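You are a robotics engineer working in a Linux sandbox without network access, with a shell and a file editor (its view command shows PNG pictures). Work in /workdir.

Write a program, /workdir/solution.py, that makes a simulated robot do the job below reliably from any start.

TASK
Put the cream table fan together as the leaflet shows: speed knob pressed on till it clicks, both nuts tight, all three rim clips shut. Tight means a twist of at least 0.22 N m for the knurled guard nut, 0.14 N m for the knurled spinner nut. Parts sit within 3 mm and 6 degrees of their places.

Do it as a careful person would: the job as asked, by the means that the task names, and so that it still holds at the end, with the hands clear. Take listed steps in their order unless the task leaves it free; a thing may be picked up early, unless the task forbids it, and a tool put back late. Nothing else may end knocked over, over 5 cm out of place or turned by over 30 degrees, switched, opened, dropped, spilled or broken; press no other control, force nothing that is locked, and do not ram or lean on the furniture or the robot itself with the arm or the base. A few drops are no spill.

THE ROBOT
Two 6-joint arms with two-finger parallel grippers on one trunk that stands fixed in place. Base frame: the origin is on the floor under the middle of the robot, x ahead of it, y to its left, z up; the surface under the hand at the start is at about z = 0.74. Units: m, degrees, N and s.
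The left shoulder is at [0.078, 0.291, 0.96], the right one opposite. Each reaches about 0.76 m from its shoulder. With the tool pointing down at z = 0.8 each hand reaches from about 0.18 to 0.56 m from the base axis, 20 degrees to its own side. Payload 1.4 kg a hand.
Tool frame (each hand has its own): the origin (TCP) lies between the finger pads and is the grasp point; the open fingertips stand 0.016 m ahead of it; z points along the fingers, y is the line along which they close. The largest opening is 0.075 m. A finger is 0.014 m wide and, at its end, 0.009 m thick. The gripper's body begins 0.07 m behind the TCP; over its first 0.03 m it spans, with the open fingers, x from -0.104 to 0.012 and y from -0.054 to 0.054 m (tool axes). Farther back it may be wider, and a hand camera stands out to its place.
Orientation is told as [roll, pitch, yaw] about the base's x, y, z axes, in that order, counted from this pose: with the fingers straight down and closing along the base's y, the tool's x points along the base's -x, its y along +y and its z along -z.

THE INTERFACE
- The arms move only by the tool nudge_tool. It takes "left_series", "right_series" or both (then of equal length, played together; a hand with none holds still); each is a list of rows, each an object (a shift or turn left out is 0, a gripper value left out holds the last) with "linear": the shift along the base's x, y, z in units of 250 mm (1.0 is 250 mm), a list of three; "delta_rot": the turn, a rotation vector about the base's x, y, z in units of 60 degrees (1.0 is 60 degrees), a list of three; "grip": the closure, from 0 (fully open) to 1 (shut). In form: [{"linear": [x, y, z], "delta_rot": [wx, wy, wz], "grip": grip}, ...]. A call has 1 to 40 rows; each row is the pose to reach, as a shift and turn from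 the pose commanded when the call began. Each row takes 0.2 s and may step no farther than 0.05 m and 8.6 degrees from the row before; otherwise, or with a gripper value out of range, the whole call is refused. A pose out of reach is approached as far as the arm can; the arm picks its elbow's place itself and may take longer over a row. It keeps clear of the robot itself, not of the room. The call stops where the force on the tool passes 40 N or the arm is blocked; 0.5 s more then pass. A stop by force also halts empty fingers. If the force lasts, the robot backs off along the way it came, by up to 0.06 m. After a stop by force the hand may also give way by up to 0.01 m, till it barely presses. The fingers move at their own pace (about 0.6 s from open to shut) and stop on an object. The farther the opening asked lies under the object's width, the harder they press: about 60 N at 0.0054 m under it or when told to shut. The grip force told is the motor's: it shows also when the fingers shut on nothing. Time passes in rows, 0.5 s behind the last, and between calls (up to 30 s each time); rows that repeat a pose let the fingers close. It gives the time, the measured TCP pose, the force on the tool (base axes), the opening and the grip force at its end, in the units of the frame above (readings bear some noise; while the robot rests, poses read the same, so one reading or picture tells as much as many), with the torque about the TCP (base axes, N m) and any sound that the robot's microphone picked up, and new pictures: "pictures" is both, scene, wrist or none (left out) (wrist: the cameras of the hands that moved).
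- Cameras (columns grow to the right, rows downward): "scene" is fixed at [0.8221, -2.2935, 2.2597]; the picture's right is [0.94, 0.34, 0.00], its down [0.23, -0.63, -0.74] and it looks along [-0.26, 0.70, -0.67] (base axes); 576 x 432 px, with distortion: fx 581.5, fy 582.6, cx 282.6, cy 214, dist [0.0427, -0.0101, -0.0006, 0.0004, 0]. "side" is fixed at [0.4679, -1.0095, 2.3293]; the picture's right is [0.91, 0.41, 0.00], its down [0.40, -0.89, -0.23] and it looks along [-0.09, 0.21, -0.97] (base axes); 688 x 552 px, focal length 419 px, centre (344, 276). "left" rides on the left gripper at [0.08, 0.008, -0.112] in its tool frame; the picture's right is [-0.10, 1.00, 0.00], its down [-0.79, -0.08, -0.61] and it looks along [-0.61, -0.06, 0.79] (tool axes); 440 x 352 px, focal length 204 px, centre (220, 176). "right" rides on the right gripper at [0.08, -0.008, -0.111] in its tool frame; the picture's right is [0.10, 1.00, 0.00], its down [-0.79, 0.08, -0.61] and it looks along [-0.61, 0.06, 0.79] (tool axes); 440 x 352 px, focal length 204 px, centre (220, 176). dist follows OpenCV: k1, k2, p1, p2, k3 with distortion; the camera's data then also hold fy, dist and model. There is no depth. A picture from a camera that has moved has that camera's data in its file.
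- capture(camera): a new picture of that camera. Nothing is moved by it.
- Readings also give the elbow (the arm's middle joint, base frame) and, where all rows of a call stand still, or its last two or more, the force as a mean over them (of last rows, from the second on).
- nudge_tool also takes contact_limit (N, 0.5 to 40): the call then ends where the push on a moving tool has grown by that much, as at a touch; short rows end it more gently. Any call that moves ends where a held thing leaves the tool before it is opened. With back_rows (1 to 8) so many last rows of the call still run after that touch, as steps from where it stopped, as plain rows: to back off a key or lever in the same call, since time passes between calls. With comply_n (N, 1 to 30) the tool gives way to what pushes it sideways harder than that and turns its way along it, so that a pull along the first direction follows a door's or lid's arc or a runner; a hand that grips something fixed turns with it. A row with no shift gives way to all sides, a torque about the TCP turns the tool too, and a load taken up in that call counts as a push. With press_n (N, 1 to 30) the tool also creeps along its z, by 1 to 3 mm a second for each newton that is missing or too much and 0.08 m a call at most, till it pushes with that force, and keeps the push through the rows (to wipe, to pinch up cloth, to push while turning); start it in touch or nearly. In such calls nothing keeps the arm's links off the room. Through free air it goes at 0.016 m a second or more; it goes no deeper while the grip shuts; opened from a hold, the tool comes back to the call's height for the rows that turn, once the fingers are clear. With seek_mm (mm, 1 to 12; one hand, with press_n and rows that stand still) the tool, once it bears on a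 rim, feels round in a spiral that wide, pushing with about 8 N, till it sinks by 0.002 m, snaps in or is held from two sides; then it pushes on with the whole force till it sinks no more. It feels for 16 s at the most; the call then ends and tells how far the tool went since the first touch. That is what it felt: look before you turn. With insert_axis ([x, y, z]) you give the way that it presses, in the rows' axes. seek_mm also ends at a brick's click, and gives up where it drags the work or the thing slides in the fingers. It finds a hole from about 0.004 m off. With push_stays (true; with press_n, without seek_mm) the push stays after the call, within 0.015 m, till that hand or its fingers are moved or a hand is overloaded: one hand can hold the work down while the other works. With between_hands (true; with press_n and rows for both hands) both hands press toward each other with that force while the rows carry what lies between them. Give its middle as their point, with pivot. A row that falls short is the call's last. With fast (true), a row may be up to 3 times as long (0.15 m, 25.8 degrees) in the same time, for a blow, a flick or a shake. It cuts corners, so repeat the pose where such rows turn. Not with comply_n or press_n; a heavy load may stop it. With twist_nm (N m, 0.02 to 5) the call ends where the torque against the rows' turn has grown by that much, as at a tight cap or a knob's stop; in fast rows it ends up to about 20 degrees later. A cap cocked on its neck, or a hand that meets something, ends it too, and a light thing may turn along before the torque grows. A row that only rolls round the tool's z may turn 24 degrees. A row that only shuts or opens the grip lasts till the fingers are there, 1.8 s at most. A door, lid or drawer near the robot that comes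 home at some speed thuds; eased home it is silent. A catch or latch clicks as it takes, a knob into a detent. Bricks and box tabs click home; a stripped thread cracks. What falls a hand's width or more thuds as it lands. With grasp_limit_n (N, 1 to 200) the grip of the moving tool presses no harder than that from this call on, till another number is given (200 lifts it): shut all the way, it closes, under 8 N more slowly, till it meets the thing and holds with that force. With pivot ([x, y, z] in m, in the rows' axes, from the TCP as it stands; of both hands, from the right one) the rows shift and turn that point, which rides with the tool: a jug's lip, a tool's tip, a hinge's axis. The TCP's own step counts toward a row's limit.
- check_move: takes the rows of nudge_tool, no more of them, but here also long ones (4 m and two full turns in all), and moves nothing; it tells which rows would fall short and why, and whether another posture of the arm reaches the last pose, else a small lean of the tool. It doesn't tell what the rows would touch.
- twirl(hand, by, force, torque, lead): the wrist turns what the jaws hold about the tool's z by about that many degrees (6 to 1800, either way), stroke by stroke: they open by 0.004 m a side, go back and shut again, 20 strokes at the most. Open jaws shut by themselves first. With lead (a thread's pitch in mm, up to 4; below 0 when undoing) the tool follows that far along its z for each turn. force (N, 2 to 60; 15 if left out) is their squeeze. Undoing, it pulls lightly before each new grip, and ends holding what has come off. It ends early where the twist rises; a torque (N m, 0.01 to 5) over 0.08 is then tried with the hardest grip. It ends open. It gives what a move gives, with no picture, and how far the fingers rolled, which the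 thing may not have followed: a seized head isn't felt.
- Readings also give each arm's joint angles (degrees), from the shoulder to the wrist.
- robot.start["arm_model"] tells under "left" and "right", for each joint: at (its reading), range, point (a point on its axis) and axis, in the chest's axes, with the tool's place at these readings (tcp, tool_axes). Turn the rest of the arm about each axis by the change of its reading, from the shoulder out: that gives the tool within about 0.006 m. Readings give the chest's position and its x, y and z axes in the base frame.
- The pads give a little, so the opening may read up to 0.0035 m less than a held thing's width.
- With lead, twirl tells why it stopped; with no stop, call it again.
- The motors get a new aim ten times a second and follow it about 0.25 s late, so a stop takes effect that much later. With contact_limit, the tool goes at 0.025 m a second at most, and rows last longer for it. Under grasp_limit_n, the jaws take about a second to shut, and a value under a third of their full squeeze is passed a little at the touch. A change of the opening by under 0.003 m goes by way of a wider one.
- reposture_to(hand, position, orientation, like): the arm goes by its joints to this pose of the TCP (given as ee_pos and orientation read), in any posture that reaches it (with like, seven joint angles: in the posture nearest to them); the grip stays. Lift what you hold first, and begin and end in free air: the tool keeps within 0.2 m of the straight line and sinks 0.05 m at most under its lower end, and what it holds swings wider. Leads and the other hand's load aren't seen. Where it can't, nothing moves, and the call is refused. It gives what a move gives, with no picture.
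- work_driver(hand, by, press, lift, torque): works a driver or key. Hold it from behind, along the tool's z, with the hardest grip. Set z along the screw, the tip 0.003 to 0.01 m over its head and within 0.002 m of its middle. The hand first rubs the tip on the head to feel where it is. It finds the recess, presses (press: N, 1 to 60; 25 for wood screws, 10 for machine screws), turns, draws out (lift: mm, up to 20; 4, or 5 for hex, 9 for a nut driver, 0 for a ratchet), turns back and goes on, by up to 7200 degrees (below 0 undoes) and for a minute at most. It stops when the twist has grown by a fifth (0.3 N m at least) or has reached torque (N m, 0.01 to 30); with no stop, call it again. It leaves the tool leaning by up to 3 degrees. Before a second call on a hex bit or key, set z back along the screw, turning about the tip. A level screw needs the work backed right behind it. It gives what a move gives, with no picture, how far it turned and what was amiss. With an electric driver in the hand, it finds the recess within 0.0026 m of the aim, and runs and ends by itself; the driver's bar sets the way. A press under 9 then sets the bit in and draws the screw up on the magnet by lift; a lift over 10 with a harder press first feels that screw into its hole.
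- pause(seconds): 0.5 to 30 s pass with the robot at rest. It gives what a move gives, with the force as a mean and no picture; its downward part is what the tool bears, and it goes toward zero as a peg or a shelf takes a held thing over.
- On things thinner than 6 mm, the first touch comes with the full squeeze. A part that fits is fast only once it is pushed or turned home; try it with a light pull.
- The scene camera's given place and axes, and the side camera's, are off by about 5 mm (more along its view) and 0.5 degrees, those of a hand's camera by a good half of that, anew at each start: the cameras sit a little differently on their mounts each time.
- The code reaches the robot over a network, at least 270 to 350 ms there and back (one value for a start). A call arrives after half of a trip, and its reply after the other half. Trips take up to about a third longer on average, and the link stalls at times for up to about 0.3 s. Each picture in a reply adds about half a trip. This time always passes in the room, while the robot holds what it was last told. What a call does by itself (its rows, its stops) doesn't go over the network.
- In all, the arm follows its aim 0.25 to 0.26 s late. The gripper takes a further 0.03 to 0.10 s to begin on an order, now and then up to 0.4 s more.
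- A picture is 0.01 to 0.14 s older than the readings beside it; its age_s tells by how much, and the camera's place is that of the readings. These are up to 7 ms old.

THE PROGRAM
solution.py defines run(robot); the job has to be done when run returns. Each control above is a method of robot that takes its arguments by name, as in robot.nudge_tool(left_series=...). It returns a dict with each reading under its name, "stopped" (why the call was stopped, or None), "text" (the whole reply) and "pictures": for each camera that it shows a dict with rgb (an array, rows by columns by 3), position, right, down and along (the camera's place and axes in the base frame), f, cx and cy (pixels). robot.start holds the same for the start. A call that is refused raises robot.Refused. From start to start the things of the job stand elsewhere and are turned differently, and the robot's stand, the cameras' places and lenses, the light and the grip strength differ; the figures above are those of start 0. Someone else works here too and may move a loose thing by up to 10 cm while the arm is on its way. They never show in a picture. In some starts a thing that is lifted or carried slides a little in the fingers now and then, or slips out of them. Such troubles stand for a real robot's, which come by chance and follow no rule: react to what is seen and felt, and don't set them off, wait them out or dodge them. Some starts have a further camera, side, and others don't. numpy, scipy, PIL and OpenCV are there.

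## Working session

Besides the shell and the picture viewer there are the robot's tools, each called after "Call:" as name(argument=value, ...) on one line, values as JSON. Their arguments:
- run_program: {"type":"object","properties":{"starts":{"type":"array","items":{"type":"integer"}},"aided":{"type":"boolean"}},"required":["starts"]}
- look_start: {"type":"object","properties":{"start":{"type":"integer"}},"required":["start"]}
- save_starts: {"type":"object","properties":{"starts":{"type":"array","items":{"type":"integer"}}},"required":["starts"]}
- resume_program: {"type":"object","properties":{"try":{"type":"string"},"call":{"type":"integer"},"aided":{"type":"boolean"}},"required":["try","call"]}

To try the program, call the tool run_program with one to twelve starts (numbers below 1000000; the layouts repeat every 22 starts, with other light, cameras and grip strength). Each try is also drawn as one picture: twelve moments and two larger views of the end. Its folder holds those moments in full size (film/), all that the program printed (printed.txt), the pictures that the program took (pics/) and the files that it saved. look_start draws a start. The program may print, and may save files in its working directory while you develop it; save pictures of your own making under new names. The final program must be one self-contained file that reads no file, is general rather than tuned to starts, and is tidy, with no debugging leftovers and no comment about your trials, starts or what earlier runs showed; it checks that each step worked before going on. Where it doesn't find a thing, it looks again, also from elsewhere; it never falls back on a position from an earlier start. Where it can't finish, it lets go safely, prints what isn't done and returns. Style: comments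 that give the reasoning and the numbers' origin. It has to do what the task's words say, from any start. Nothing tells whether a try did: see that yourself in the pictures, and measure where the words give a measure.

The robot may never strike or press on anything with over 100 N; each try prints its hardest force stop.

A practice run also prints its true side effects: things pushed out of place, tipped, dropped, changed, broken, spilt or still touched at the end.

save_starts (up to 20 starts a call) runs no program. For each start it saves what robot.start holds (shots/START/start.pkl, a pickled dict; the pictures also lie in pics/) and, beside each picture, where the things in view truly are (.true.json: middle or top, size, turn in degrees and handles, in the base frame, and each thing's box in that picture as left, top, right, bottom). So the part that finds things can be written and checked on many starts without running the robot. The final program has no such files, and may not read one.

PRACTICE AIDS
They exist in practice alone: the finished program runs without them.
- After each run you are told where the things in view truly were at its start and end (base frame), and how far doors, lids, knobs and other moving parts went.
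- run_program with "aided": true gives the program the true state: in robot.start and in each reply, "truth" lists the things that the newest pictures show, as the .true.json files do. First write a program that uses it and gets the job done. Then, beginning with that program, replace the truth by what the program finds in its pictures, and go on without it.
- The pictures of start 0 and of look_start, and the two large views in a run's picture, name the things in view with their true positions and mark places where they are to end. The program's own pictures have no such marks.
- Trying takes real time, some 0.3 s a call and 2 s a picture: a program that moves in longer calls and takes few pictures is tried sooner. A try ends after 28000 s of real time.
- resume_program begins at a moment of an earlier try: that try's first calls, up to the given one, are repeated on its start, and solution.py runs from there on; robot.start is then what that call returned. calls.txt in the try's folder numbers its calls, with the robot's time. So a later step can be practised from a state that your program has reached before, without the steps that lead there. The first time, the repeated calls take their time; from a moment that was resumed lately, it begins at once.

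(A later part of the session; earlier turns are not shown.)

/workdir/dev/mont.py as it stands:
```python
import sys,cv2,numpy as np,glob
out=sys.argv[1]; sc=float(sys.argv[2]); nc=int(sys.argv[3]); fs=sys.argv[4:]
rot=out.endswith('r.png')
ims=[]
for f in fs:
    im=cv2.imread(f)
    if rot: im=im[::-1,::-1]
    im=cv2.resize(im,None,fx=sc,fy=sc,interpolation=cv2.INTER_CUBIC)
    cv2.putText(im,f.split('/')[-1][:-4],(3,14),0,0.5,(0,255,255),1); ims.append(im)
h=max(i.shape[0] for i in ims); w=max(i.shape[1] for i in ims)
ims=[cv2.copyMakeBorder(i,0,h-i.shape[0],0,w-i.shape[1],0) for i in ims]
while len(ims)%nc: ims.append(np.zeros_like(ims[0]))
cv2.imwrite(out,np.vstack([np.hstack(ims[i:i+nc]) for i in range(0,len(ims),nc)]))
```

```bash
cd /workdir && cat src/e_shapes.py src/f_plan.py src/h_carry.py
```

```text
# ---------------------------------------------------------------- the fan and its parts
# Sizes in m, measured in close pictures of the hands' cameras. Each thing has its origin in the
# middle of its foot; the fan has it under the shaft, with x along the hinge and the nose at -y.

STEM = np.array([0.0, -0.0976, 0.023])      # foot of the knob's stem
STEM_TOP = 0.033
FACE = 0.1495                               # the motor's face, with a pin on either side along x
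BOSS_TOP = 0.163                            # thread of the guard nut
COLLAR_TOP = 0.1675                         # the propeller rests here
SHAFT_TOP = 0.2025                          # thread of the spinner nut
BLADE = np.array([[17, -8, 3], [50, -35, 5], [63, -32, 7], [74, -16, 10], [76.5, -1, 12.5], [74, 21, 15.5],
                  [66, 37, 18.5], [49.5, 45.5, 23], [20, 7, 22]]) / 1000
CLIP_TURNS = (90.0, 210.0, 330.0)           # the first clip goes to the fan's back
HINGE = np.array([0.0955, 0.0, 0.006])      # of a clip that lies along x
TAB = np.array([[x, y, z] for x in (-0.001, 0.001) for y in (-0.0085, 0.0085) for z in (-0.02, 0.002)])     # shut, from the hinge
CLIP_OPEN = 110.0


class Thing:
    """A part: how it looks, what room it takes and where it is."""

    def __init__(self, name, shape, bodies, radius, height, period=None):
        self.name, self.shape, self.bodies, self.radius, self.height = name, shape, bodies, radius, height
        self.period = period    # degrees after which it looks the same; None for a round thing
        self.pose = None
        self.holder = self.in_hand = None
        clouds = shape.solids + shape.marks
        self.outline = np.concatenate([cloud[::1 + len(cloud) // 30] for cloud in clouds])

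    @property
    def p(self):
        return self.pose[0]

    @property
    def yaw(self):
        return float(bearing(self.pose[1][:, 0]))

    def at(self, local):
        return self.pose[0] + np.asarray(local) @ self.pose[1].T

    def distance(self, points):
        local = (points - self.pose[0]) @ self.pose[1]
        return np.min([body(local) for body in self.bodies], 0)

    def covers(self):
        return [self.at(solid) for solid in self.shape.solids]


def make_fan():
    base = np.r_[lathe((0.0626, 0.001), (0.0626, 0.013), (0.0606, 0.0226)),
                 lathe((0.0344, 0.001), (0.0344, 0.013), (0.0322, 0.0226), centre=(0, -0.0876))]
    motor = lathe((0.035, 0.072), (0.041, 0.088), (0.041, 0.143), (0.0385, FACE))
    yoke = [block((s * 0.0425, s * 0.0485), (-0.0118, 0.0118), (0.0226, 0.117)) for s in (1, -1)]
    hinge = [lathe((0.0096, s * 0.0485), (0.0096, s * 0.0563))[:, [2, 0, 1]] + [0, 0, 0.1043] for s in (1, -1)]
    shape = Shape([base, motor, lathe((0.0036, COLLAR_TOP), (0.0036, SHAFT_TOP))] + yoke,
                  hinge + [lathe((0.0145, FACE), (0.0145, BOSS_TOP)),
                           lathe((0.003, STEM[2]), (0.003, STEM_TOP), centre=STEM[:2])],
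                  [(circle(0.0385, FACE), 1)])
    bodies = [tube(0, 0.063, 0, 0.023), tube(0, 0.049, 0, 0.023, (0, -0.044)), tube(0, 0.035, 0, 0.023, (0, -0.088)),
              tube(0, 0.003, 0, STEM_TOP, STEM[:2]), tube(0, 0.041, 0.07, FACE), tube(0, 0.015, 0.1, BOSS_TOP),
              tube(0, 0.004, 0.1, SHAFT_TOP), box([0, 0, 0.06], [0.057, 0.012, 0.057])]
    return Thing("fan", shape, bodies, 0.063, SHAFT_TOP, 360)


def make_knob():
    shape = Shape([lathe((0.0133, 0.0008), (0.0133, 0.0165), (0.0122, 0.018))], rings=[(circle(0.0122, 0.018), 0)])
    return Thing("speed knob", shape, [tube(0, 0.0133, 0, 0.018)], 0.0133, 0.018)


def make_rear_guard():
    pin_holes = [(circle(0.0024, 0.0015, (x, 0)), -1) for x in (0.027, -0.027)]
    shape = Shape(marks=[lathe((0.0899, 0.0315), (0.0899, 0.033))],
                  rings=[(circle(0.0364, 0.0015), 1), (circle(0.0147, 0.0015), -1), (circle(0.0847, 0.032), -1),
                         (circle(0.0599, 0.0024), WIRE), (circle(0.0768, 0.0116), WIRE)] + pin_holes)
    bodies = [tube(0, 0.066, 0, 0.004), tube(0.066, 0.08, 0.002, 0.014), tube(0.08, 0.09, 0.012, 0.034)]
    return Thing("rear guard", shape, bodies, 0.09, 0.034, 180)


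def make_guard_nut():
    shape = Shape([lathe((0.0221, 0), (0.0221, 0.0148))], rings=[(circle(0.0156, 0.0148), 0)])
    return Thing("guard nut", shape, [tube(0, 0.0222, 0, 0.015)], 0.0222, 0.015)


def make_propeller():
    shape = Shape([lathe((0.0198, 0), (0.0198, 0.0255))] + [BLADE @ spin(a).T for a in (0, 120, 240)],
                  rings=[(circle(0.0198, 0.0255), 0), (circle(0.0037, 0.0255), -1)])
    # A blade is steep at the hub and flattens outward: two slabs stand for it.
    slabs = [box(spin(a) @ [x, y, 0.013], half, spin(a) @ about([1, 0, 0], slope)) for a in (0, 120, 240)
             for x, y, half, slope in ((0.028, 0, [0.01, 0.018, 0.001], 35), (0.057, 0.004, [0.02, 0.04, 0.002], 13))]
    return Thing("propeller", shape, [tube(0, 0.02, 0, 0.0255)] + slabs, 0.077, 0.0255, 120)


def make_spinner():
    shape = Shape([lathe((0.015, 0.0016), (0.0158, 0.0139), (0.0121, 0.019))], rings=[(circle(0.0121, 0.019), 0)])
    return Thing("spinner nut", shape, [tube(0, 0.0152, 0, 0.019)], 0.0152, 0.019)


def clip_at(bearing, angle):
    """Corners of a clip's tab; at an angle of 0 it hangs down, shut."""
    return (HINGE + TAB @ about([0, -1, 0], angle).T) @ spin(bearing).T


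def make_front_guard():
    shape = Shape(marks=[lathe((0.0247, 0.0437), (0.0247, 0.054), (0.022, 0.0565)), lathe((0.0927, 0.0008), (0.0927, 0.0062))]
                  + [clip_at(a, CLIP_OPEN) for a in CLIP_TURNS],
                  rings=[(circle(0.058, 0.0388), WIRE), (circle(0.0772, 0.0279), WIRE)])
    dome = [(0.0935, 0.007), (0.087, 0.019), (0.079, 0.029), (0.068, 0.035), (0.055, 0.041), (0.036, 0.044), (0.025, 0.0565)]
    clips = [box(spin(a) @ [0.106, 0, 0.008], [0.013, 0.009, 0.007], spin(a)) for a in CLIP_TURNS]
    return Thing("front guard", shape, [tube(0, r, 0, z) for r, z in dome] + clips, 0.0935, 0.0565, 120)


# ---------------------------------------------------------------- planning

def relative(frame, pose):
    """A pose, told in a frame."""
    return frame[1].T @ (pose[0] - frame[0]), frame[1].T @ pose[1]


def compose(frame, pose):
    return frame[0] + apply(frame[1], pose[0]), frame[1] @ pose[1]


def raised(pose, height):
    return pose[0] + height * UP, pose[1]


CHEST = box([0.0, 0.0, 0.86], [0.16, 0.45, 0.05])   # the plate that the shoulders stand on
GAP = 0.015                                         # kept on free ways: the soft arm cuts corners by a centimetre


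class Cell(Body):
    """The robot among the things on the bench."""

    def __init__(self, robot):
        super().__init__(robot)
        self.fan, self.knob, self.rear, self.nut = make_fan(), make_knob(), make_rear_guard(), make_guard_nut()
        self.propeller, self.spinner, self.front = make_propeller(), make_spinner(), make_front_guard()
        self.parts = [self.knob, self.rear, self.nut, self.propeller, self.spinner, self.front]
        self.things = [self.fan] + self.parts
        self.clutter = None     # tree of points on whatever else stands about
        self.mounts = {}        # camera's place on each hand, as it is read
        self.random = np.random.default_rng(0)
        for arm in self.arms:
            view = View(arm, robot.start["pictures"][arm.name], self.other(arm))
            self.mounts[arm.name] = relative(view.read_tool, view.read)

    def take(self, reply):
        super().take(reply)
        for thing in getattr(self, "things", []):
            if thing.holder:
                thing.pose = compose(thing.holder.pose(), thing.in_hand)
        return reply

    def held(self, arm):
        return next((thing for thing in self.things if thing.holder is arm), None)

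    def obstacles(self, arm, but=()):
        centres, radii = arm_balls(self.other(arm), self.other(arm).joints(), self.other(arm).width)
        centres, radii = np.r_[centres[:FINGER_COUNT:7], centres[FINGER_COUNT:]], np.r_[radii[:FINGER_COUNT:7] + 0.008, radii[FINGER_COUNT:]]
        found = [bench, CHEST, lambda points: (cdist(points.reshape(-1, 3), centres) - radii).min(1).reshape(points.shape[:-1]) - 0.01]
        found += [t.distance for t in self.things if t.pose is not None and t.holder is not arm and t not in but]
        if self.clutter is not None:
            found.append(lambda points: np.minimum(self.clutter.query(points, distance_upper_bound=0.1)[0], 0.1) - 0.012)
        return found

    def room(self, arm, q, width=None, but=(), load=None):
        """Least distance between the arm, at true joint angles q, and all else; -1 out of reach.

        load: points in the tool's frame that ride along."""
        fine = arm.margin(q) > 3
        gap = np.full(fine.shape, -1.0)
        if fine.any():
            centres, radii = arm_balls(arm, q[fine], arm.width if width is None else width)
            if load is not None:
                p, R = arm.forward(q[fine])[:2]
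                centres, radii = np.concatenate([centres, p[:, None] + load @ inverse(R)], 1), np.r_[radii, np.zeros(len(load))]
            gap[fine] = clearance(self.obstacles(arm, but), centres, radii)
        return gap

    def load(self, arm):
        thing = self.held(arm)
        return None if thing is None else thing.in_hand[0] + thing.outline @ thing.in_hand[1].T

    def route(self, arm, goal, width=None):
        """A free path of joint angles to a goal, through as few and as near waypoints as will do; or None."""
        start, load = arm.joints(), self.load(arm)
        width = max(arm.width, width or 0)
        room = lambda q: self.room(arm, q, width, load=load)

        def leg(a, b):
            return np.linspace(a, b, 3 + int(np.abs(b - a).max() / 0.025))

        def free(a, b):
            path = leg(a, b)
            # Where an end itself lies close to something, the way may begin or end that close.
            needed = np.minimum(GAP, np.minimum(ends[0] + 0.08 * norm(path - start), ends[1] + 0.08 * norm(path - goal)) - 0.001)
            return all((room(path[part]) > needed[part]).all() for part in (slice(2, None, 4), slice(None)))

        ends = room(np.array([start, goal]))
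        if ends[1] < 0:
            return None
        if free(start, goal):
            return leg(start, goal)
        # Waypoints lie round the straight way; the higher ones are the likelier to be free.
        shares = self.random.uniform(0, 1, (400, 1))
        ways = start + shares * (goal - start) + self.random.normal(size=(400, 6)) * self.random.uniform(0.1, 0.5, (400, 1)) * [1, 1, 1.3, 1.3, 0.5, 0.5]
        if load is not None:    # what is carried stays near upright
            upright = (arm.forward(ways)[1] @ self.held(arm).in_hand[1])[:, 2, 2]
            ways = ways[upright > 0.85]
        ways = ways[room(ways) > 2 * GAP]
        ways = ways[np.argsort(norm(ways - start) + norm(ways - goal))][:80]
        firsts, lasts = [], []
        for way in ways:
            from_start, to_goal = free(start, way), free(way, goal)
            if from_start and to_goal:
                return np.r_[leg(start, way), leg(way, goal)]
            pairs = [(way, last) for last in lasts[:5] if from_start] + [(first, way) for first in firsts[:5] if to_goal]
            for first, last in pairs:
                if free(first, last):
                    return np.r_[leg(start, first), leg(first, last), leg(last, goal)]
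            firsts += [way] * from_start
            lasts += [way] * to_goal
        return None

    def travel(self, arm, pose, width=None):
        """Go to a pose on a free path."""
        path = self.route(arm, arm.solve(*pose), width)
        if path is None:
            raise Trouble(f"the {arm.name} hand finds no free way to {np.round(pose[0], 3)}")
        reply = self.follow(arm, path[1:], width=width)
        if reply["stopped"]:
            raise Trouble(f"the {arm.name} hand was stopped on its way: {reply['stopped']}")

    def park(self, arm):
        """Take a hand out of the way: high, beside its shoulder."""
        self.travel(arm, (np.array([0.26, 0.38 * arm.side, 1.0]), tool(15 * arm.side, 8)))

    def facing(self, arm, point):
        return float(bearing(point - arm.shoulder))

    def camera(self, arm, p, R):
        """Where the camera is when the tool is at p, R."""
        eye, axes = self.mounts[arm.name]
        return p + apply(R, eye + arm.errors[6:9]), R @ axes

    def vantages(self, arm, target, distances, liking, but=()):
        """Free tool poses from which the camera has a point in plain sight, the best liked first.

        liking: gives a mark for the directions in which the camera would look."""
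        grid = np.meshgrid(self.facing(arm, target) + np.arange(-75, 76, 12.5), np.arange(-10, 71, 8.0), distances, [-25, 0, 25])
        azimuth, lean, distance, roll = (g.ravel() for g in grid)
        R = tool(azimuth, lean, roll)
        eye, axes = self.camera(arm, np.zeros(3), R)
        sight = axes @ unit([0, -0.38, 1])      # the part of the picture that the gripper leaves free
        p = target - distance[:, None] * sight - eye
        q = arm.solve(p, R)
        good = arm.margin(q) > 8
        good[good] = self.room(arm, q[good], load=self.load(arm)) > GAP + 0.005
        ray = target - sight[good, None] * (distance[good, None] * np.linspace(0.2, 0.85, 12))[..., None]
        good[good] = clearance(self.obstacles(arm, but)[2:], ray, 0.0) > 0.003
        marks = liking(sight) - 4 * distance - 0.002 * np.abs(roll) - 0.05 * norm(np.nan_to_num(q) - arm.joints())
        return [(p[k], R[k]) for k in np.argsort(-marks) if good[k]]

    def watch(self, arm, target, distances=(0.16, 0.2, 0.25, 0.31), liking=lambda sight: 0.0, but=()):
        """Bring a hand to where it sees a point; returns whether there was such a place."""
        for pose in self.vantages(arm, target, distances, liking, but)[:4]:
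            path = self.route(arm, arm.solve(*pose))
            if path is not None:
                return not self.follow(arm, path[1:])["stopped"]
        return False

    def covers(self, *but):
        return [solid for t in self.things if t.pose is not None and t not in but for solid in t.covers()]


# ---------------------------------------------------------------- grasping and carrying

TURNS = np.arange(0, 360, 10.0)     # ways round a part from which a hand may come
LEANS = np.arange(0, 56, 5.0)
TIPS = np.tile(FINGER_POINTS[:, 2], 2) > -0.02


def fingertip(lean):
    """The point of the fingertips' end that a leaning hand brings onto a part's axis: near the lower corner."""
    ahead = 0.004 * np.clip(np.asarray(lean, float) / 20, -1, 1)
    return np.stack([ahead, 0 * ahead, 0 * ahead + 0.016], -1)


def pinch(azimuth, lean, low):
    """Tool poses that hold an upright cylinder, with the fingertips' lowest corner `low` over its foot.

    The fingers close along a level line, so the lean does not matter to the part."""
    azimuth, lean = np.broadcast_arrays(np.asarray(azimuth, float), np.asarray(lean, float))
    R, tip = tool(azimuth, lean), fingertip(lean)
    height = low + (0.007 - np.abs(tip[..., 0])) * np.abs(np.sin(np.radians(lean)))
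    return height[..., None] * UP - apply(R, tip), R


def rim_grasps():
    """Tool poses on the rear guard's rim. Its wall slopes by 33 degrees, and so must the pads."""
    side, lean, way = np.meshgrid([90.0, -90.0], np.arange(-10, 31, 5.0), TURNS, indexing="ij")
    slope = about([0, 1, 0], 33.0)
    R = slope @ tool(side, lean)
    p = [0.0868, 0, 0.033] - 0.012 * slope[:, 2] - apply(R, fingertip(lean))
    return apply(spin(way), p).reshape(-1, len(TURNS), 3), (spin(way) @ R).reshape(-1, len(TURNS), 3, 3), np.abs(lean).reshape(-1, len(TURNS))


class Hold:
    """The ways to hold a part: rows of like grasps, each from all ways round, in the part's frame."""

    def __init__(self, width, force, low=None, allowed=None):
        self.width, self.force, self.low = width, force, low
        self.opening = min(OPEN, width + 0.024)
        if low is None:
            self.p, self.R, lean = rim_grasps()
        else:
            way, lean = np.meshgrid(TURNS, LEANS)
            self.p, self.R = pinch(way, lean, low)
        self.cost = 0.003 * lean        # the more upright the hand, the better
        self.allowed = np.ones(len(TURNS), bool) if allowed is None else allowed

    def pose(self, row, way):
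        return self.p[row, way], self.R[row, way]


class Carrier(Cell):
    """Finds grasps, picks parts up and sets them down."""

    def __init__(self, robot):
        super().__init__(robot)
        # A finger beside the propeller's hub stands in a gap between blades; the other one then
        # stands over the low half of a blade, which leaves the hub's upper 12 mm to hold.
        by_blades = np.isin((TURNS + 90) % 60, (40, 50))
        self.holds = {self.knob: Hold(0.0266, 50, 0.003), self.nut: Hold(0.0442, 40, 0.003),
                      self.spinner: Hold(0.0302, 40, 0.004), self.propeller: Hold(0.0396, 50, 0.014, by_blades),
                      self.front: Hold(0.0494, 50, 0.0455), self.rear: Hold(0.005, 60)}

    def ease(self, arm, poses, lift, width, but):
        """How easily a hand comes down on grasp poses: 1 is ample, under 0 it does not work."""
        q, above = arm.solve(*poses), arm.solve(*raised(poses, lift))
        ease = (np.minimum(arm.margin(q), arm.margin(above)) - 5) / 20
        fine = ease > 0
        if fine.any():
            obstacles = self.obstacles(arm, but)
            centres, radii = arm_balls(arm, q[fine], width)
            centres[:, :FINGER_COUNT][:, TIPS, 2] += 0.012      # the fingertips are meant to come near the ground
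            room = np.minimum(clearance(obstacles, centres, radii), clearance(obstacles, *arm_balls(arm, above[fine], width)))
            ease[fine] = np.minimum(ease[fine], (room - 0.006) / 0.012)
        return np.minimum(ease, 1)

    def ease_at(self, arm, part, pose, lift):
        hold = self.holds[part]
        return self.ease(arm, compose(pose, (hold.p, hold.R)), lift, hold.opening, [part])

    def pairing(self, part, at_start, at_end, period):
        """Best grasp for both ends of a carry: its ease, row and way, and by how much the part's goal is turned."""
        hold = self.holds[part]
        shifts = np.arange(0, len(TURNS), int((period or 10) / 10))
        both = np.array([np.minimum(at_start, np.roll(at_end, -shift, 1)) + 0.1 * (at_start + np.roll(at_end, -shift, 1))
                         for shift in shifts])
        fine = np.array([np.minimum(at_start, np.roll(at_end, -shift, 1)) > 0 for shift in shifts]) & hold.allowed
        marks = np.where(fine, 1 + both - hold.cost, -1)
        shift, row, way = np.unravel_index(marks.argmax(), marks.shape)
        return marks.max(), row, way, TURNS[shifts[shift]]

    def hand_for(self, part, pose):
        """The tool pose that has a held part at a pose."""
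        R = pose[1] @ part.in_hand[1].T
        return pose[0] - R @ part.in_hand[0], R
```

```bash
cd /workdir && cat dev/steps.py dev/exp.py dev/survey.py dev/offline.py dev/harness.py dev/rect.py solution.py
```

```text
"draft steps for the experiments"
from exp import *
def head_shape():
    g=make_rear_guard().shape
    return Shape(marks=[m+FACE*UP for m in g.marks]+[lathe((0.0036,0.172),(0.0036,SHAFT_TOP))],rings=[(r+FACE*UP,k) for r,k in g.rings])
HEAD=head_shape()
class D(Carrier):
    mounted=()
    def refan(b,V,reaches=(3,2,1.5)):
        old=b.fan.pose
        if b.rear in b.mounted:
            f=fit(HEAD,V,old,np.array([.002,.002,.001,0,0,1]),reaches,covers=b.covers(b.fan,b.rear)); b.fan.pose=f.pose
            print(' head',mm(f.p-old[0]),round(f.yaw,1),round(f.support,2),f.count)
        else: refit(b,b.fan,V,[.002,.002,.001,0,0,.5],reaches)
        for t in b.mounted: t.pose=compose(b.fan.pose,relative(old,t.pose))
    def plan(b,part,ends,per):
        best=[]
        for arm,e2 in ends.items():
            if e2.max()>0:
                m,row,way,sh=b.pairing(part,b.ease_at(arm,part,part.pose,0.04),e2,per); best.append((m+0.15*(arm is b.right),arm,row,way,sh))
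        return max(best,key=lambda x:x[0]) if best else (-1,)
    def relay(b,part,ends,per):
        old=part.pose; others=[t for t in b.things if t is not part]
        S=np.array([[x,y,TABLE] for x in np.arange(0.25,0.75,0.02) for y in np.arange(-0.3,0.3,0.02)])
        S=S[inside(b.area,S[:,:2],0)]
        free=np.min([t.distance(S+h*UP) for t in others for h in (0.01,0.03)],0)-part.radius
        S,free=S[free>0.02],free[free>0.02]
        S=S[np.argsort(np.abs(norm((S-b.right.shoulder)[:,:2])-0.5)-np.minimum(free,0.06)+0.1*norm(S-old[0]))]
        starts={a:b.ease_at(a,part,old,0.04) for a in b.arms}; best=(0,); tried=0
        for spot in S:
            for arm,e1 in starts.items():
                if e1.max()<=0 or norm((spot-arm.shoulder)[:2])>0.68: continue
                m,row,way,sh=b.pairing(part,e1,b.ease_at(arm,part,(spot,old[1]),0.04),None); tried+=1
                if m<=0: continue
                part.pose=(spot,old[1]@spin(sh)); m2=b.plan(part,ends,per)[0]; part.pose=old
                if m2>0 and m2+0.2*m>best[0]: best=(m2+0.2*m,arm,row,way,(spot,old[1]@spin(sh)))
            if best[0]>2.2 or (best[0]>0 and tried>40): break
        print('relay',tried,best[0],best[1].name,best[2:])
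        _,arm,row,way,goal=best; b.pick(arm,part,row,way)
        b.travel(arm,b.hand_for(part,raised(goal,0.04))); b.line(arm,*b.hand_for(part,raised(goal,0.006)),step=0.01); b.line(arm,*b.hand_for(part,goal),step=0.003)
        b.let_go(arm,part,park=False); b.mounted=b.mounted[:-1]; part.pose=(np.r_[part.p[:2],TABLE],spin(part.yaw)); b.park(arm)
    def pick(b,arm,part,row,way):
        H=b.holds[part]; G=H.pose(row,way)
        b.travel(arm,raised(compose(part.pose,G),0.04),H.opening)
        refit(b,part,[b.look(arm)],[.01,.01,.0015,0,0,3*bool(part.period)]); P=compose(part.pose,G)
        b.line(arm,*raised(P,0.008),step=0.015); b.settle(arm,*P,within=0.0012,tries=4)
        b.look(arm); t0=np.array(tr(b,part)[0])
        b.grip(arm,0,H.force); say(b,arm,'gripped'); b.look(arm); print('moved by grip',mm(tr(b,part)[0]-t0))
        part.in_hand=relative(arm.pose(),part.pose); part.holder=arm
        if H.low: part.in_hand[0][1]=0
        b.line(arm,*raised(P,0.045),step=0.015)
        refit(b,part,[b.look(arm)],[.003,.003,.003,4,4,4*bool(part.period)],(10,8,6,4,3,2,1.5))
    def fetch(b,part,loc,lift,per,arms=None,most=40):
        seat=(b.fan.at(loc),b.fan.pose[1]); H=b.holds[part]
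        ends={a:np.where(H.cost<=0.003*most+1e-9,b.ease_at(a,part,seat,lift),-1) for a in arms or b.arms}
        P=b.plan(part,ends,per)
        if P[0]<1.4: b.relay(part,ends,per); P=b.plan(part,ends,per)
        m,arm,row,way,sh=P; print(part.name,arm.name,m,row,way,sh); assert m>0
        b.pick(arm,part,row,way)
        return arm,sh,LEANS[row%12]
    def bring(b,arm,part,loc,sh,lift,gap,pitch=-0.5):
        seat=lambda h:(b.fan.at(loc)+h*UP,spin(b.fan.yaw+sh)); o=b.other(arm)
        b.travel(arm,b.hand_for(part,seat(lift+0.01)))
        refit(b,part,[b.look(arm)],[.002,.002,.002,2,2,2*bool(part.period)])
        b.settle(arm,*b.hand_for(part,seat(lift)),within=0.002)
        b.line(arm,*b.hand_for(part,seat(gap+0.005)),step=0.008)
        own=b.camera(arm,*arm.pose())[0]; own=unit((seat(0)[0]-own)*[1,1,0])
        print('watch',b.watch(o,seat(gap)[0],liking=lambda s:-abs(s@own)-abs(s[:,2]-pitch),but=[part,b.fan,b.rear]))
        for i in range(2):
            V=both(b); b.refan(V); refit(b,part,V,[.002,.002,.002,2,2,2*bool(part.period)],(4,3,2,1.5))
            print(b.settle(arm,*b.hand_for(part,seat(gap)),within=0.0007),mm(part.p-seat(0)[0]))
        shot(b,V,[part,b.fan],part.name.replace(' ','_'),r=80,sc=4)
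        return seat
    def let_go(b,arm,part,width=None,park=True):
        part.holder=None; b.mounted=(*b.mounted,part); b.grip(arm,width or b.holds[part].opening); p,R=arm.pose(); b.line(arm,p-0.03*R[:,2]+0.01*UP,step=0.015)
        if park: b.park(b.other(arm)); b.park(arm)
    def do_knob(b):
        arm,sh,_=b.fetch(b.knob,STEM,0.03,None); seat=b.bring(arm,b.knob,STEM,sh,0.025,0.014,-0.35)
        b.play(arm,[{}]*10,press_n=15,seek_mm=4,insert_axis=[0,0,-1]); say(b,arm,'seek'); b.let_go(arm,b.knob)
    def do_rear(b):
        g=b.rear; arm,sh,_=b.fetch(g,[0,0,FACE],0.07,180); seat=b.bring(arm,g,[0,0,FACE],sh,0.065,0.018,-0.7)
        for h in (0.012,0.005,0.001,-0.001): b.line(arm,*b.hand_for(g,seat(h)),step=0.002)
        b.let_go(arm,g,0.02); g.pose=seat(0); print(tr(b,g))
    def screw(b,arm,n,lean,low,sign,count,force=20,span=50,twist=0.08,first=True,until=None):
        az=b.facing(arm,b.fan.p)
        pose=lambda A:compose((np.r_[b.fan.p[:2],n.p[2]],np.eye(3)),pinch(az+A,lean,low))
        now=lambda:wrap(bearing(arm.pose()[1][:,1])-90-az)
        for k in range(count):
            if n.holder is None:
                b.follow(arm,arm.solve(*pose(np.linspace(now(),span*sign,40)))[1:]); b.settle(arm,*pose(span*sign),within=0.001); b.grip(arm,0,force)
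            r=b.swing(arm,-span*sign-now(),-.0005,swing=5,twist_nm=twist); say(b,arm,'turned %.1f'%now())
            n.holder=None; b.grip(arm,2*n.radius+0.012)
            V=[b.look(arm)]; b.refan(V,(5,3,2,1.5)); n.pose=(np.r_[b.fan.p[:2],n.p[2]],np.eye(3)); refit(b,n,V,[.0005,.0005,.002,2,2,0],(4,3,2,1.5)); print('nut',k,mm(n.p-b.fan.p),tr(b,n),tr(b,b.fan)[:3],tr(b,b.propeller)[1])
            if r['stopped']: return True
    def swing(b,arm,by,dz=0,**kw):
        p,R=arm.pose(); S=spin(np.linspace(0,by,30)); c=b.fan.p
        return b.follow(arm,arm.solve(c+S@(p-c)+np.linspace(0,dz,30)[:,None]*UP,S@R)[1:],**kw)

def start(robot,name='s1'):
    b=load(robot,name,D); P=np.array([t.p[:2] for t in load(robot,'s1',D).things]); b.area=P[hull_of(P)]
    b.mounted=tuple(t for t in b.parts if t.p[2]>0.8); return b
"shared by experiments"
import sys,pickle,os,time
from core import *
from harness import *
from survey import *
NAMES={'fan':'cream table fan','speed knob':'speed knob','rear guard':'rear guard','guard nut':'knurled guard nut','propeller':'blue propeller','spinner nut':'knurled spinner nut','front guard':'front guard'}
def mm(v): return (np.asarray(v)*1000).round(1)
def true_pose(robot,t):
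    x=robot.truth[NAMES[t.name]]; c=np.array(x['centre'])
    if t.name=='fan': c=c+0.03*heading(x['yaw']+90)
    return np.r_[c[:2],x['foot_top_z'][0]],spin(x['yaw']+(6 if t.name=='propeller' else 0))
def say(b,arm,tag=''):
    p,R=arm.pose(); print(tag,'p',mm(p),'F',arm.force,'T',arm.torque,'w',mm(arm.width),b.reply['stopped'],extra(b.reply))
def save(b,name):
    st=dict(arms=[(a.levelled,a.errors,a.trailing) for a in b.arms],things=[(t.pose,t.holder and t.holder.name,t.in_hand) for t in b.things],clutter=b.clutter,told={a.name:a.told for a in b.arms},mounts=b.mounts,truth=b.robot.truth)
    pickle.dump(st,open(f'/workdir/dev/state/{name}.pkl','wb')); print('saved',name,'after',len(b.robot.log)-1,'calls of this run')
def load(robot,name,cls=None):
    st=pickle.load(open(f'/workdir/dev/state/{name}.pkl','rb'))
    robot=Rec(robot); s0=pickle.load(open('/workdir/shots/1/start.pkl','rb')); now=robot.start; robot.start=s0
    b=(cls or Cell)(robot); robot.start=now
    for a,(lv,e,tr) in zip(b.arms,st['arms']): a.levelled=lv; a.told=st.get('told',{}).get(a.name,a.told); a.set_errors(e)
    for t,(pose,h,ih) in zip(b.things,st['things']): t.pose,t.in_hand=pose,ih; t.holder=h and getattr(b,h)
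    b.clutter,b.mounts=st['clutter'],st['mounts']; robot.truth={**st['truth'],**robot.truth}
    b.take(now if 'clock' in now else robot.pause(seconds=0.5))
    for a,(lv,e,tr) in zip(b.arms,st['arms']): a.trailing=tr; a.aim=a.read
    return b
def setup(robot):
    robot=Rec(robot); b=Cell(robot); V=survey(b); P=calibrate(b.arms,V,1)
    floor=P[P[:,2]<0.2]; sh,R=level(b.arms,V,fit_plane(floor,np.geomspace(0.1,0.01,8)),None); P=P@R.T+sh
    for t in b.things: t.pose=true_pose(robot,t)
    for rnd in range(2):
        Z=[]
        for t in b.things:
            f=fit(t.shape,V,t.pose,np.r_[.01,.01,.01,0,0,4*bool(t.period)],reaches=(7,5,4,3,2,1.5,1.5) if not rnd else (2,1.5),covers=b.covers(t)); t.pose=f.pose; Z.append(f.p)
            print(t.name,mm(f.p),round(f.yaw,1),round(f.support,2),f.count,mm(f.spread[:3]))
        if not rnd:
            sh,R=level(b.arms,V,fit_plane(np.array(Z),[0.003,0.002],0.02),TABLE); P=P@R.T+sh
            for t in b.things: t.pose=(R@t.p+sh,t.pose[1])
    for t in b.things: t.pose=(np.r_[t.p[:2],TABLE],t.pose[1])
    keep=(P[:,2]>TABLE+0.008)&(P[:,2]<1.2)&(norm(P[:,:2])<1.2)&(P[:,0]>0.17)
    for t in b.things: keep&=t.distance(P)>0.02
    Q=P[keep]; Q=Q[cKDTree(Q).query(Q,3)[0][:,2]<0.03]; b.clutter=cKDTree(Q); print('clutter',len(Q))
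    return b,V

def old_pinch(foot,az,lean,low=0.0025):
    R=tool(az,lean); lean=np.asarray(lean,float)
    x0=0.004*np.clip(lean/20,-1,1)
    tip=np.stack([x0,0*x0,0*x0+0.016],-1)
    return foot+UP*(low+(0.007-np.abs(x0))*np.abs(np.sin(np.radians(lean))))[...,None]-apply(R,tip),R
def options(b,arm,foot,width,low=0.0025,but=(),lifts=(0,0.04),leans=np.arange(0,56,5.)):
    az,lean=np.meshgrid(b.facing(arm,foot)+np.arange(-70,71,10.),leans)
    p,R=old_pinch(foot,az,lean,low); score=np.full(az.shape,1.)
    for h in lifts:
        q=arm.solve(p+h*UP,R); ok=arm.margin(q)>6
        c,r=arm_balls(arm,q[ok],width); tips=np.r_[np.tile(FINGER_POINTS[:,2],2)>-0.02,np.zeros(len(r)-FINGER_COUNT,bool)]
        g=np.full(az.shape,-1.); g[ok]=np.minimum(clearance(b.obstacles(arm,but),c[:,~tips],r[~tips]),clearance(b.obstacles(arm,but)[1:],c[:,tips],r[tips])+0.012)
        score=np.minimum(score,g)
    return az,lean,score
def both(b): return [b.look(a) for a in b.arms]
def refit(b,t,V,doubt,reaches=(6,4,3,2,1.5,1.5)):
    f=fit(t.shape,V,t.pose,np.array(doubt,float),reaches,covers=b.covers(t))
    print(' refit',t.name,mm(f.p-t.p),'yaw',round(f.yaw,1),'tilt',round(f.tilt,1),round(f.support,2),f.count,mm(f.spread[:3]))
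    t.pose=f.pose
    if t.holder: t.in_hand=relative(t.holder.pose(),t.pose)
    return f
def pick(b,arm,t,az,lean,low=0.0025,force=200,lift=0.04):
    w=2*(0.02 if t is b.propeller else 0.0247 if t is b.front else t.radius)
    b.travel(arm,raised(old_pinch(t.p,az,lean,low),0.04),min(OPEN,w+0.025))
    refit(b,t,[b.look(arm)],[.01,.01,.0005,0,0,3*bool(t.period)])
    g=old_pinch(t.p,az,lean,low)
    b.line(arm,*raised(g,0.008),step=0.015); b.settle(arm,*g,within=0.0012,tries=4); say(b,arm,'at grasp')
    b.grip(arm,0,force); say(b,arm,'gripped')
    t.in_hand=relative(arm.pose(),t.pose); t.in_hand[0][1]=0; t.holder=arm
    b.line(arm,*raised(g,lift),step=0.015); say(b,arm,'lifted')
def hand_for(t,pose): 
    R=pose[1]@t.in_hand[1].T; return pose[0]-R@t.in_hand[0],R
def upright(t,az):
    "rotation of the held thing that has it upright with the tool at an azimuth"
    z=t.in_hand[1][:,2]; lean=np.degrees(np.arctan2(-z[0],-z[2])); R=tool(az,lean)@t.in_hand[1]
    return turn(np.cross(R[:,2],UP))@R
def shot(b,V,things,name,r=50,sc=5,centre=None):
    from rect import overlay,tile
    tile([overlay(v,[(t.shape,t.pose) for t in things],r=r,sc=sc,centre=centre) for v in V],len(V),name+'.png')
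def rim_grasp(phi,side,lam,beta=33,depth=0.012):
    "tool pose in the rear guard's frame"
    phi,lam=np.broadcast_arrays(np.asarray(phi,float),np.asarray(lam,float))
    R0=about([0,1,0],beta+0*lam)@tool(90*side+0*lam,lam)
    tip=np.stack([0.004*np.clip(lam/20,-1,1),0*lam,0*lam+0.016],-1)
    p=np.array([0.0868,0,0.033])-depth*np.array([np.sin(np.radians(beta)),0,np.cos(np.radians(beta))])-apply(R0,tip)
    return apply(spin(phi),p),spin(phi)@R0
def release(b,arm,width,lift=0.04):
    t=b.held(arm)
    if t: t.holder=None
    b.grip(arm,width); p,R=arm.pose(); b.line(arm,p+lift*UP,step=0.015)
def best_az(b,arm,foot,lean,w,low=0.0025,but=()):
    a,l,s=options(b,arm,foot,w,low,but,leans=np.array([float(lean)])); i=np.argmax(np.minimum(s[0],.02)-1e-5*abs(np.arange(15)-7)); print('az',a[0,i],mm(s[0])); return a[0,i]
def tr(b,t):
    x=b.robot.truth[NAMES[t.name]]; return (x['centre'],x['yaw'],x['tilt'],x['foot_top_z'])
from core import *
# azimuth and distance from the shoulder, height, lean's azimuth offset, lean, roll
SURVEY=[(25,0.24,1.01,0,3,0),(40,0.27,1.02,0,6,70),(12,0.27,1.02,0,6,-70),(8,0.35,1.02,0,15,0),(8,0.42,1.03,10,28,55),
        (28,0.46,1.03,-10,30,-50),(35,0.39,1.03,0,20,0),(38,0.36,1.03,40,25,0),(25,0.37,1.03,-45,25,0),(25,0.27,1.03,0,35,0),
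        (22,0.48,1.04,0,40,0),(18,0.33,1.03,30,22,-80),(25,0.31,1.03,-30,22,80)]
def survey_pose(arm,row):
    az,dist,z,off,lean,roll=row; sg=-1 if arm.name=='left' else 1
    p=arm.shoulder+dist*heading(sg*az); p[2]=z
    return p,tool(sg*(az+off),lean,sg*roll)
def joint_go(b,arm,p,R,**kw):
    q=arm.solve(p,R); return b.follow(arm,np.linspace(arm.joints(),q,30)[1:],**kw)
def park(b,arm):
    sg=1 if arm.name=='left' else -1
    joint_go(b,arm,np.array([0.26,0.38*sg,1.0]),tool(15*sg,8))
def survey(b):
    V=[]
    park(b,b.right)
    for arm in b.arms:
        for row in SURVEY:
            joint_go(b,arm,*survey_pose(arm,row)); V.append(b.look(arm))
        park(b,arm)
    return V
if __name__=='__main__':
    import pickle
    s=pickle.load(open('/workdir/shots/1/start.pkl','rb'))
    for h in HANDS:
        a=Arm(s,h); q0=a.told.home
        for row in SURVEY:
            q=a.solve(*survey_pose(a,row)); c,r=arm_balls(a,np.linspace(q0,q,20),0.075); q0=q
            print(np.degrees(q).round(),a.margin(q).round(),(c[...,2]-r)[:,:-6].min().round(3))
"planning without the robot, on the true layouts"
import sys,json,glob; sys.path.insert(0,'/workdir/dev')
from exp import *
class Fake:
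    def __init__(s,k): s.start=pickle.load(open(f'/workdir/shots/{k}/start.pkl','rb'))
def layout(k,cls,shift=(-0.008,0,0)):
    T={}
    for f in glob.glob(f'/workdir/shots/{k}/pics/*.true.json')+glob.glob(f'/workdir/shots/{k+22}/pics/*.true.json'):
        for x in json.load(open(f))['things']: T.setdefault(x['name'],x)
    r=Fake(k); r.truth=T; b=cls(r)
    for t in b.things: p,R=true_pose(r,t); t.pose=(p+shift,R)
    for a in b.arms: put(a,(np.array([0.26,0.38*a.side,1.0]),tool(15*a.side,8)))
    x=T.get('leaflet')
    if x:
        u,v=np.meshgrid(np.linspace(-.2,.2,30),np.linspace(-.18,.18,30)); y=x['yaw']
        b.clutter=cKDTree(np.array(x['centre'])+shift+u.reshape(-1,1)*heading(y)+v.reshape(-1,1)*(heading(y+90)+UP)*0.707)
    return b
def put(a,pose):
    q=a.solve(*pose); a.q=q-a.bias(q,0); a.read=a.told.forward(a.q)[:2]
import pickle, numpy as np, time
np.set_printoptions(linewidth=200,suppress=True,precision=4)
class Rec:
    "wraps the robot and keeps every reply"
    def __init__(s,robot,start=None):
        s.r=robot; s.Refused=robot.Refused; s.start=dict(robot.start); s.log=[]; s.truth={}
        if 'arm_model' not in s.start: s.start['arm_model']=pickle.load(open(f'/workdir/shots/{start or 0}/start.pkl','rb'))['arm_model']
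        s.keep('start',{},s.start)
    def keep(s,name,kw,r):
        s.log.append((name,kw,dict(r)))
        t=r.get('truth') or []
        if isinstance(t,dict): t=t.get('things',[])
        for x in t: s.truth[x['name']]=x
    def __getattr__(s,name):
        def f(**kw):
            r=getattr(s.r,name)(**kw); s.keep(name,kw,r); return r
        return f
    def save(s): pickle.dump(s.log,open('log.pkl','wb'))
def extra(r):
    "the lines of a reply that are not plain readings"
    return ' | '.join(l for l in r['text'].split('\n') if not l.startswith(('left_','right_','chest','clock','left joints','right joints')))
import sys,pickle; sys.path.insert(0,'/workdir/dev')
from core import *
np.set_printoptions(linewidth=200,suppress=True,precision=4)
def rect(v,o,ex,ey,xr,yr,res,grid=0.01,gamma=1):
    ys,xs=np.meshgrid(np.arange(yr[1],yr[0],-res),np.arange(xr[0],xr[1],res),indexing='ij')
    uv=v.project(o+xs[...,None]*ex+ys[...,None]*ey).astype('f4'); im=cv2.remap(np.ascontiguousarray(v.rgb[...,::-1]),uv[...,0],uv[...,1],cv2.INTER_CUBIC)
    im=np.clip(255*(im/255)**gamma,0,255).astype('u1')
    for x in np.arange(np.ceil(xr[0]/grid)*grid,xr[1],grid):
        for y in np.arange(np.ceil(yr[0]/grid)*grid,yr[1],grid):
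            cv2.circle(im,(int(round((x-xr[0])/res)),int(round((yr[1]-y)/res))),1,(0,0,255) if abs(x)>1e-6 else (0,255,0),-1)
    for y in np.arange(np.ceil(yr[0]/grid)*grid,yr[1],grid*2): cv2.putText(im,'%d'%round(y*1000),(0,int((yr[1]-y)/res)+4),0,0.35,(255,0,255),1)
    return im
def side(v,c,xr,yr,res,**k):
    d=unit((np.r_[c[:2],0]-v.p)*[1,1,0]); return rect(v,np.r_[c[:2],0],np.cross(d,UP),UP,xr,yr,res,**k)
def top(v,c,z,r,res,yaw=0,**k): return rect(v,np.r_[c[:2],z],heading(yaw),heading(yaw+90),(-r,r),(-r,r),res,**k)
def tile(ims,nc,out='/workdir/pics/a.png'):
    h=max(i.shape[0] for i in ims); w=max(i.shape[1] for i in ims)
    ims=[cv2.copyMakeBorder(i,0,h-i.shape[0],0,w-i.shape[1],0) for i in ims]
    while len(ims)%nc: ims.append(np.zeros_like(ims[0]))
    cv2.imwrite(out,np.vstack([np.hstack(ims[i:i+nc]) for i in range(0,len(ims),nc)]))
def overlay(v,items,r=60,sc=4,covers=(),centre=None):
    c=v.project(items[0][1][0] if centre is None else centre).round().astype(int); x0,y0=c-r
    im=cv2.warpAffine(np.ascontiguousarray(v.rgb[...,::-1]),np.array([[sc,0,-x0*sc],[0,sc,-y0*sc]],float),(2*r*sc,2*r*sc),flags=cv2.INTER_CUBIC)
    for shape,pose in items:
        loc,n,k=shape.contour(v,pose,list(covers)+v.others)
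        for u in v.project(pose[0]+loc@pose[1].T): cv2.circle(im,tuple(((u-[x0,y0])*sc).round().astype(int)),1 if sc>3 else 0,(0,0,255),-1)
    return np.ascontiguousarray(im[::-1,::-1])
def replay(run,upto=None,arms=None):
    "arms and views (with .k = index in the log) of a run"
    L=pickle.load(open(f'/workdir/runs/{run}/log.pkl','rb'))
    arms=arms or [Arm(L[0][2],h) for h in HANDS]; V=[]
    for k,(name,kw,r) in enumerate(L[:upto]):
        if 'clock' in r:
            for a in arms: a.note(r)
        if k:
          for i,a in enumerate(arms):
            if a.name in r.get('pictures',{}): V.append(View(a,r['pictures'][a.name],arms[1-i])); V[-1].k=k
    return L,arms,V
def truth(L):
    T={}
    for n,k,r in L:
        for x in r.get('truth') or []: T[x['name']]=x
    return T
def with_state(run,state):
    st=pickle.load(open(f'/workdir/dev/state/{state}.pkl','rb')); s0=pickle.load(open('/workdir/shots/1/start.pkl','rb'))
    arms=[Arm(s0,h) for h in HANDS]
    for a,(lv,e,tr) in zip(arms,st['arms']): a.levelled=lv; a.told=st.get('told',{}).get(a.name,a.told); a.set_errors(e)
    return (*replay(run,arms=arms),st)
import sys
sys.path.insert(0,'/workdir/dev')
from steps import *
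def run(robot):
    b=start(robot,'sp1')
    try: go(b)
    finally: b.robot.save()
def go(b):
    g=b.front; arm=b.right; print(tr(b,b.spinner),tr(b,b.fan))
    p,R=arm.pose(); b.line(arm,p-0.03*R[:,2]+0.015*UP,step=0.015); b.park(arm)
    b.fan.pose[0][2]=TABLE
    for t,z in ((b.rear,FACE),(b.nut,.151),(b.propeller,.169),(b.spinner,.1945)): t.pose=(b.fan.at([0,0,z]),t.pose[1])
    arm,sh,lean=b.fetch(g,[0,0,0.1815],0.05,120); print(arm.name,lean)
    seat=b.bring(arm,g,[0,0,0.1815],sh,0.045,0.012,-0.5)
    for h in (0.008,0.004,0.002,0,-0.002,-0.004):
        b.line(arm,*b.hand_for(g,seat(h)),lead=b.lag(arm),step=0.002); say(b,arm,'down'); print(mm(g.p-b.fan.p),tr(b,g))
    b.lean_on(arm); b.let_go(arm,g,park=False); print(tr(b,g))
    b.park(b.other(arm)); b.park(arm); g.pose=seat(0); save(b,'f1')
    for a,c in ((b.left,210),(b.right,210),(b.right,330)):
        t=g.at(spin(c)@[0.1,0,0])
        for s in (1,-1):
            tang=heading(g.yaw+c+90*s)
            print(b.watch(a,t,distances=(0.11,0.13,0.16),liking=lambda v:2*(v@tang),but=[g,b.rear])); b.look(a)
        b.park(a)
```

```bash
cd /workdir && ls runs/024_start1 runs/024_start1/pics | head -80; python3 dev/mont.py pics/a.png 2 3 runs/024_start1/pics/717_left.png runs/024_start1/pics/719_left.png runs/024_start1/pics/722_right.png runs/024_start1/pics/724_right.png runs/024_start1/pics/727_right.png runs/024_start1/pics/730_right.png; ls shots/1 shots/1/pics
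```

```text
runs/024_start1:
calls.txt
film
film.png
front_guard.png
log.pkl
pics
printed.txt
solution.py

runs/024_start1/pics:
669_right.json
669_right.png
673_right.json
673_right.png
677_right.json
677_right.png
679_right.json
679_right.png
681_right.json
681_right.png
683_right.json
683_right.png
688_left.json
688_left.png
689_right.json
689_right.png
696_left.json
696_left.png
697_right.json
697_right.png
717_left.json
717_left.png
719_left.json
719_left.png
722_right.json
722_right.png
724_right.json
724_right.png
727_right.json
727_right.png
730_right.json
730_right.png
shots/1:
pics
start.pkl

shots/1/pics:
000_left.json
000_left.png
000_left.true.json
000_right.json
000_right.png
000_right.true.json
000_scene.json
000_scene.png
000_scene.true.json
000_side.json
000_side.png
000_side.true.json
```

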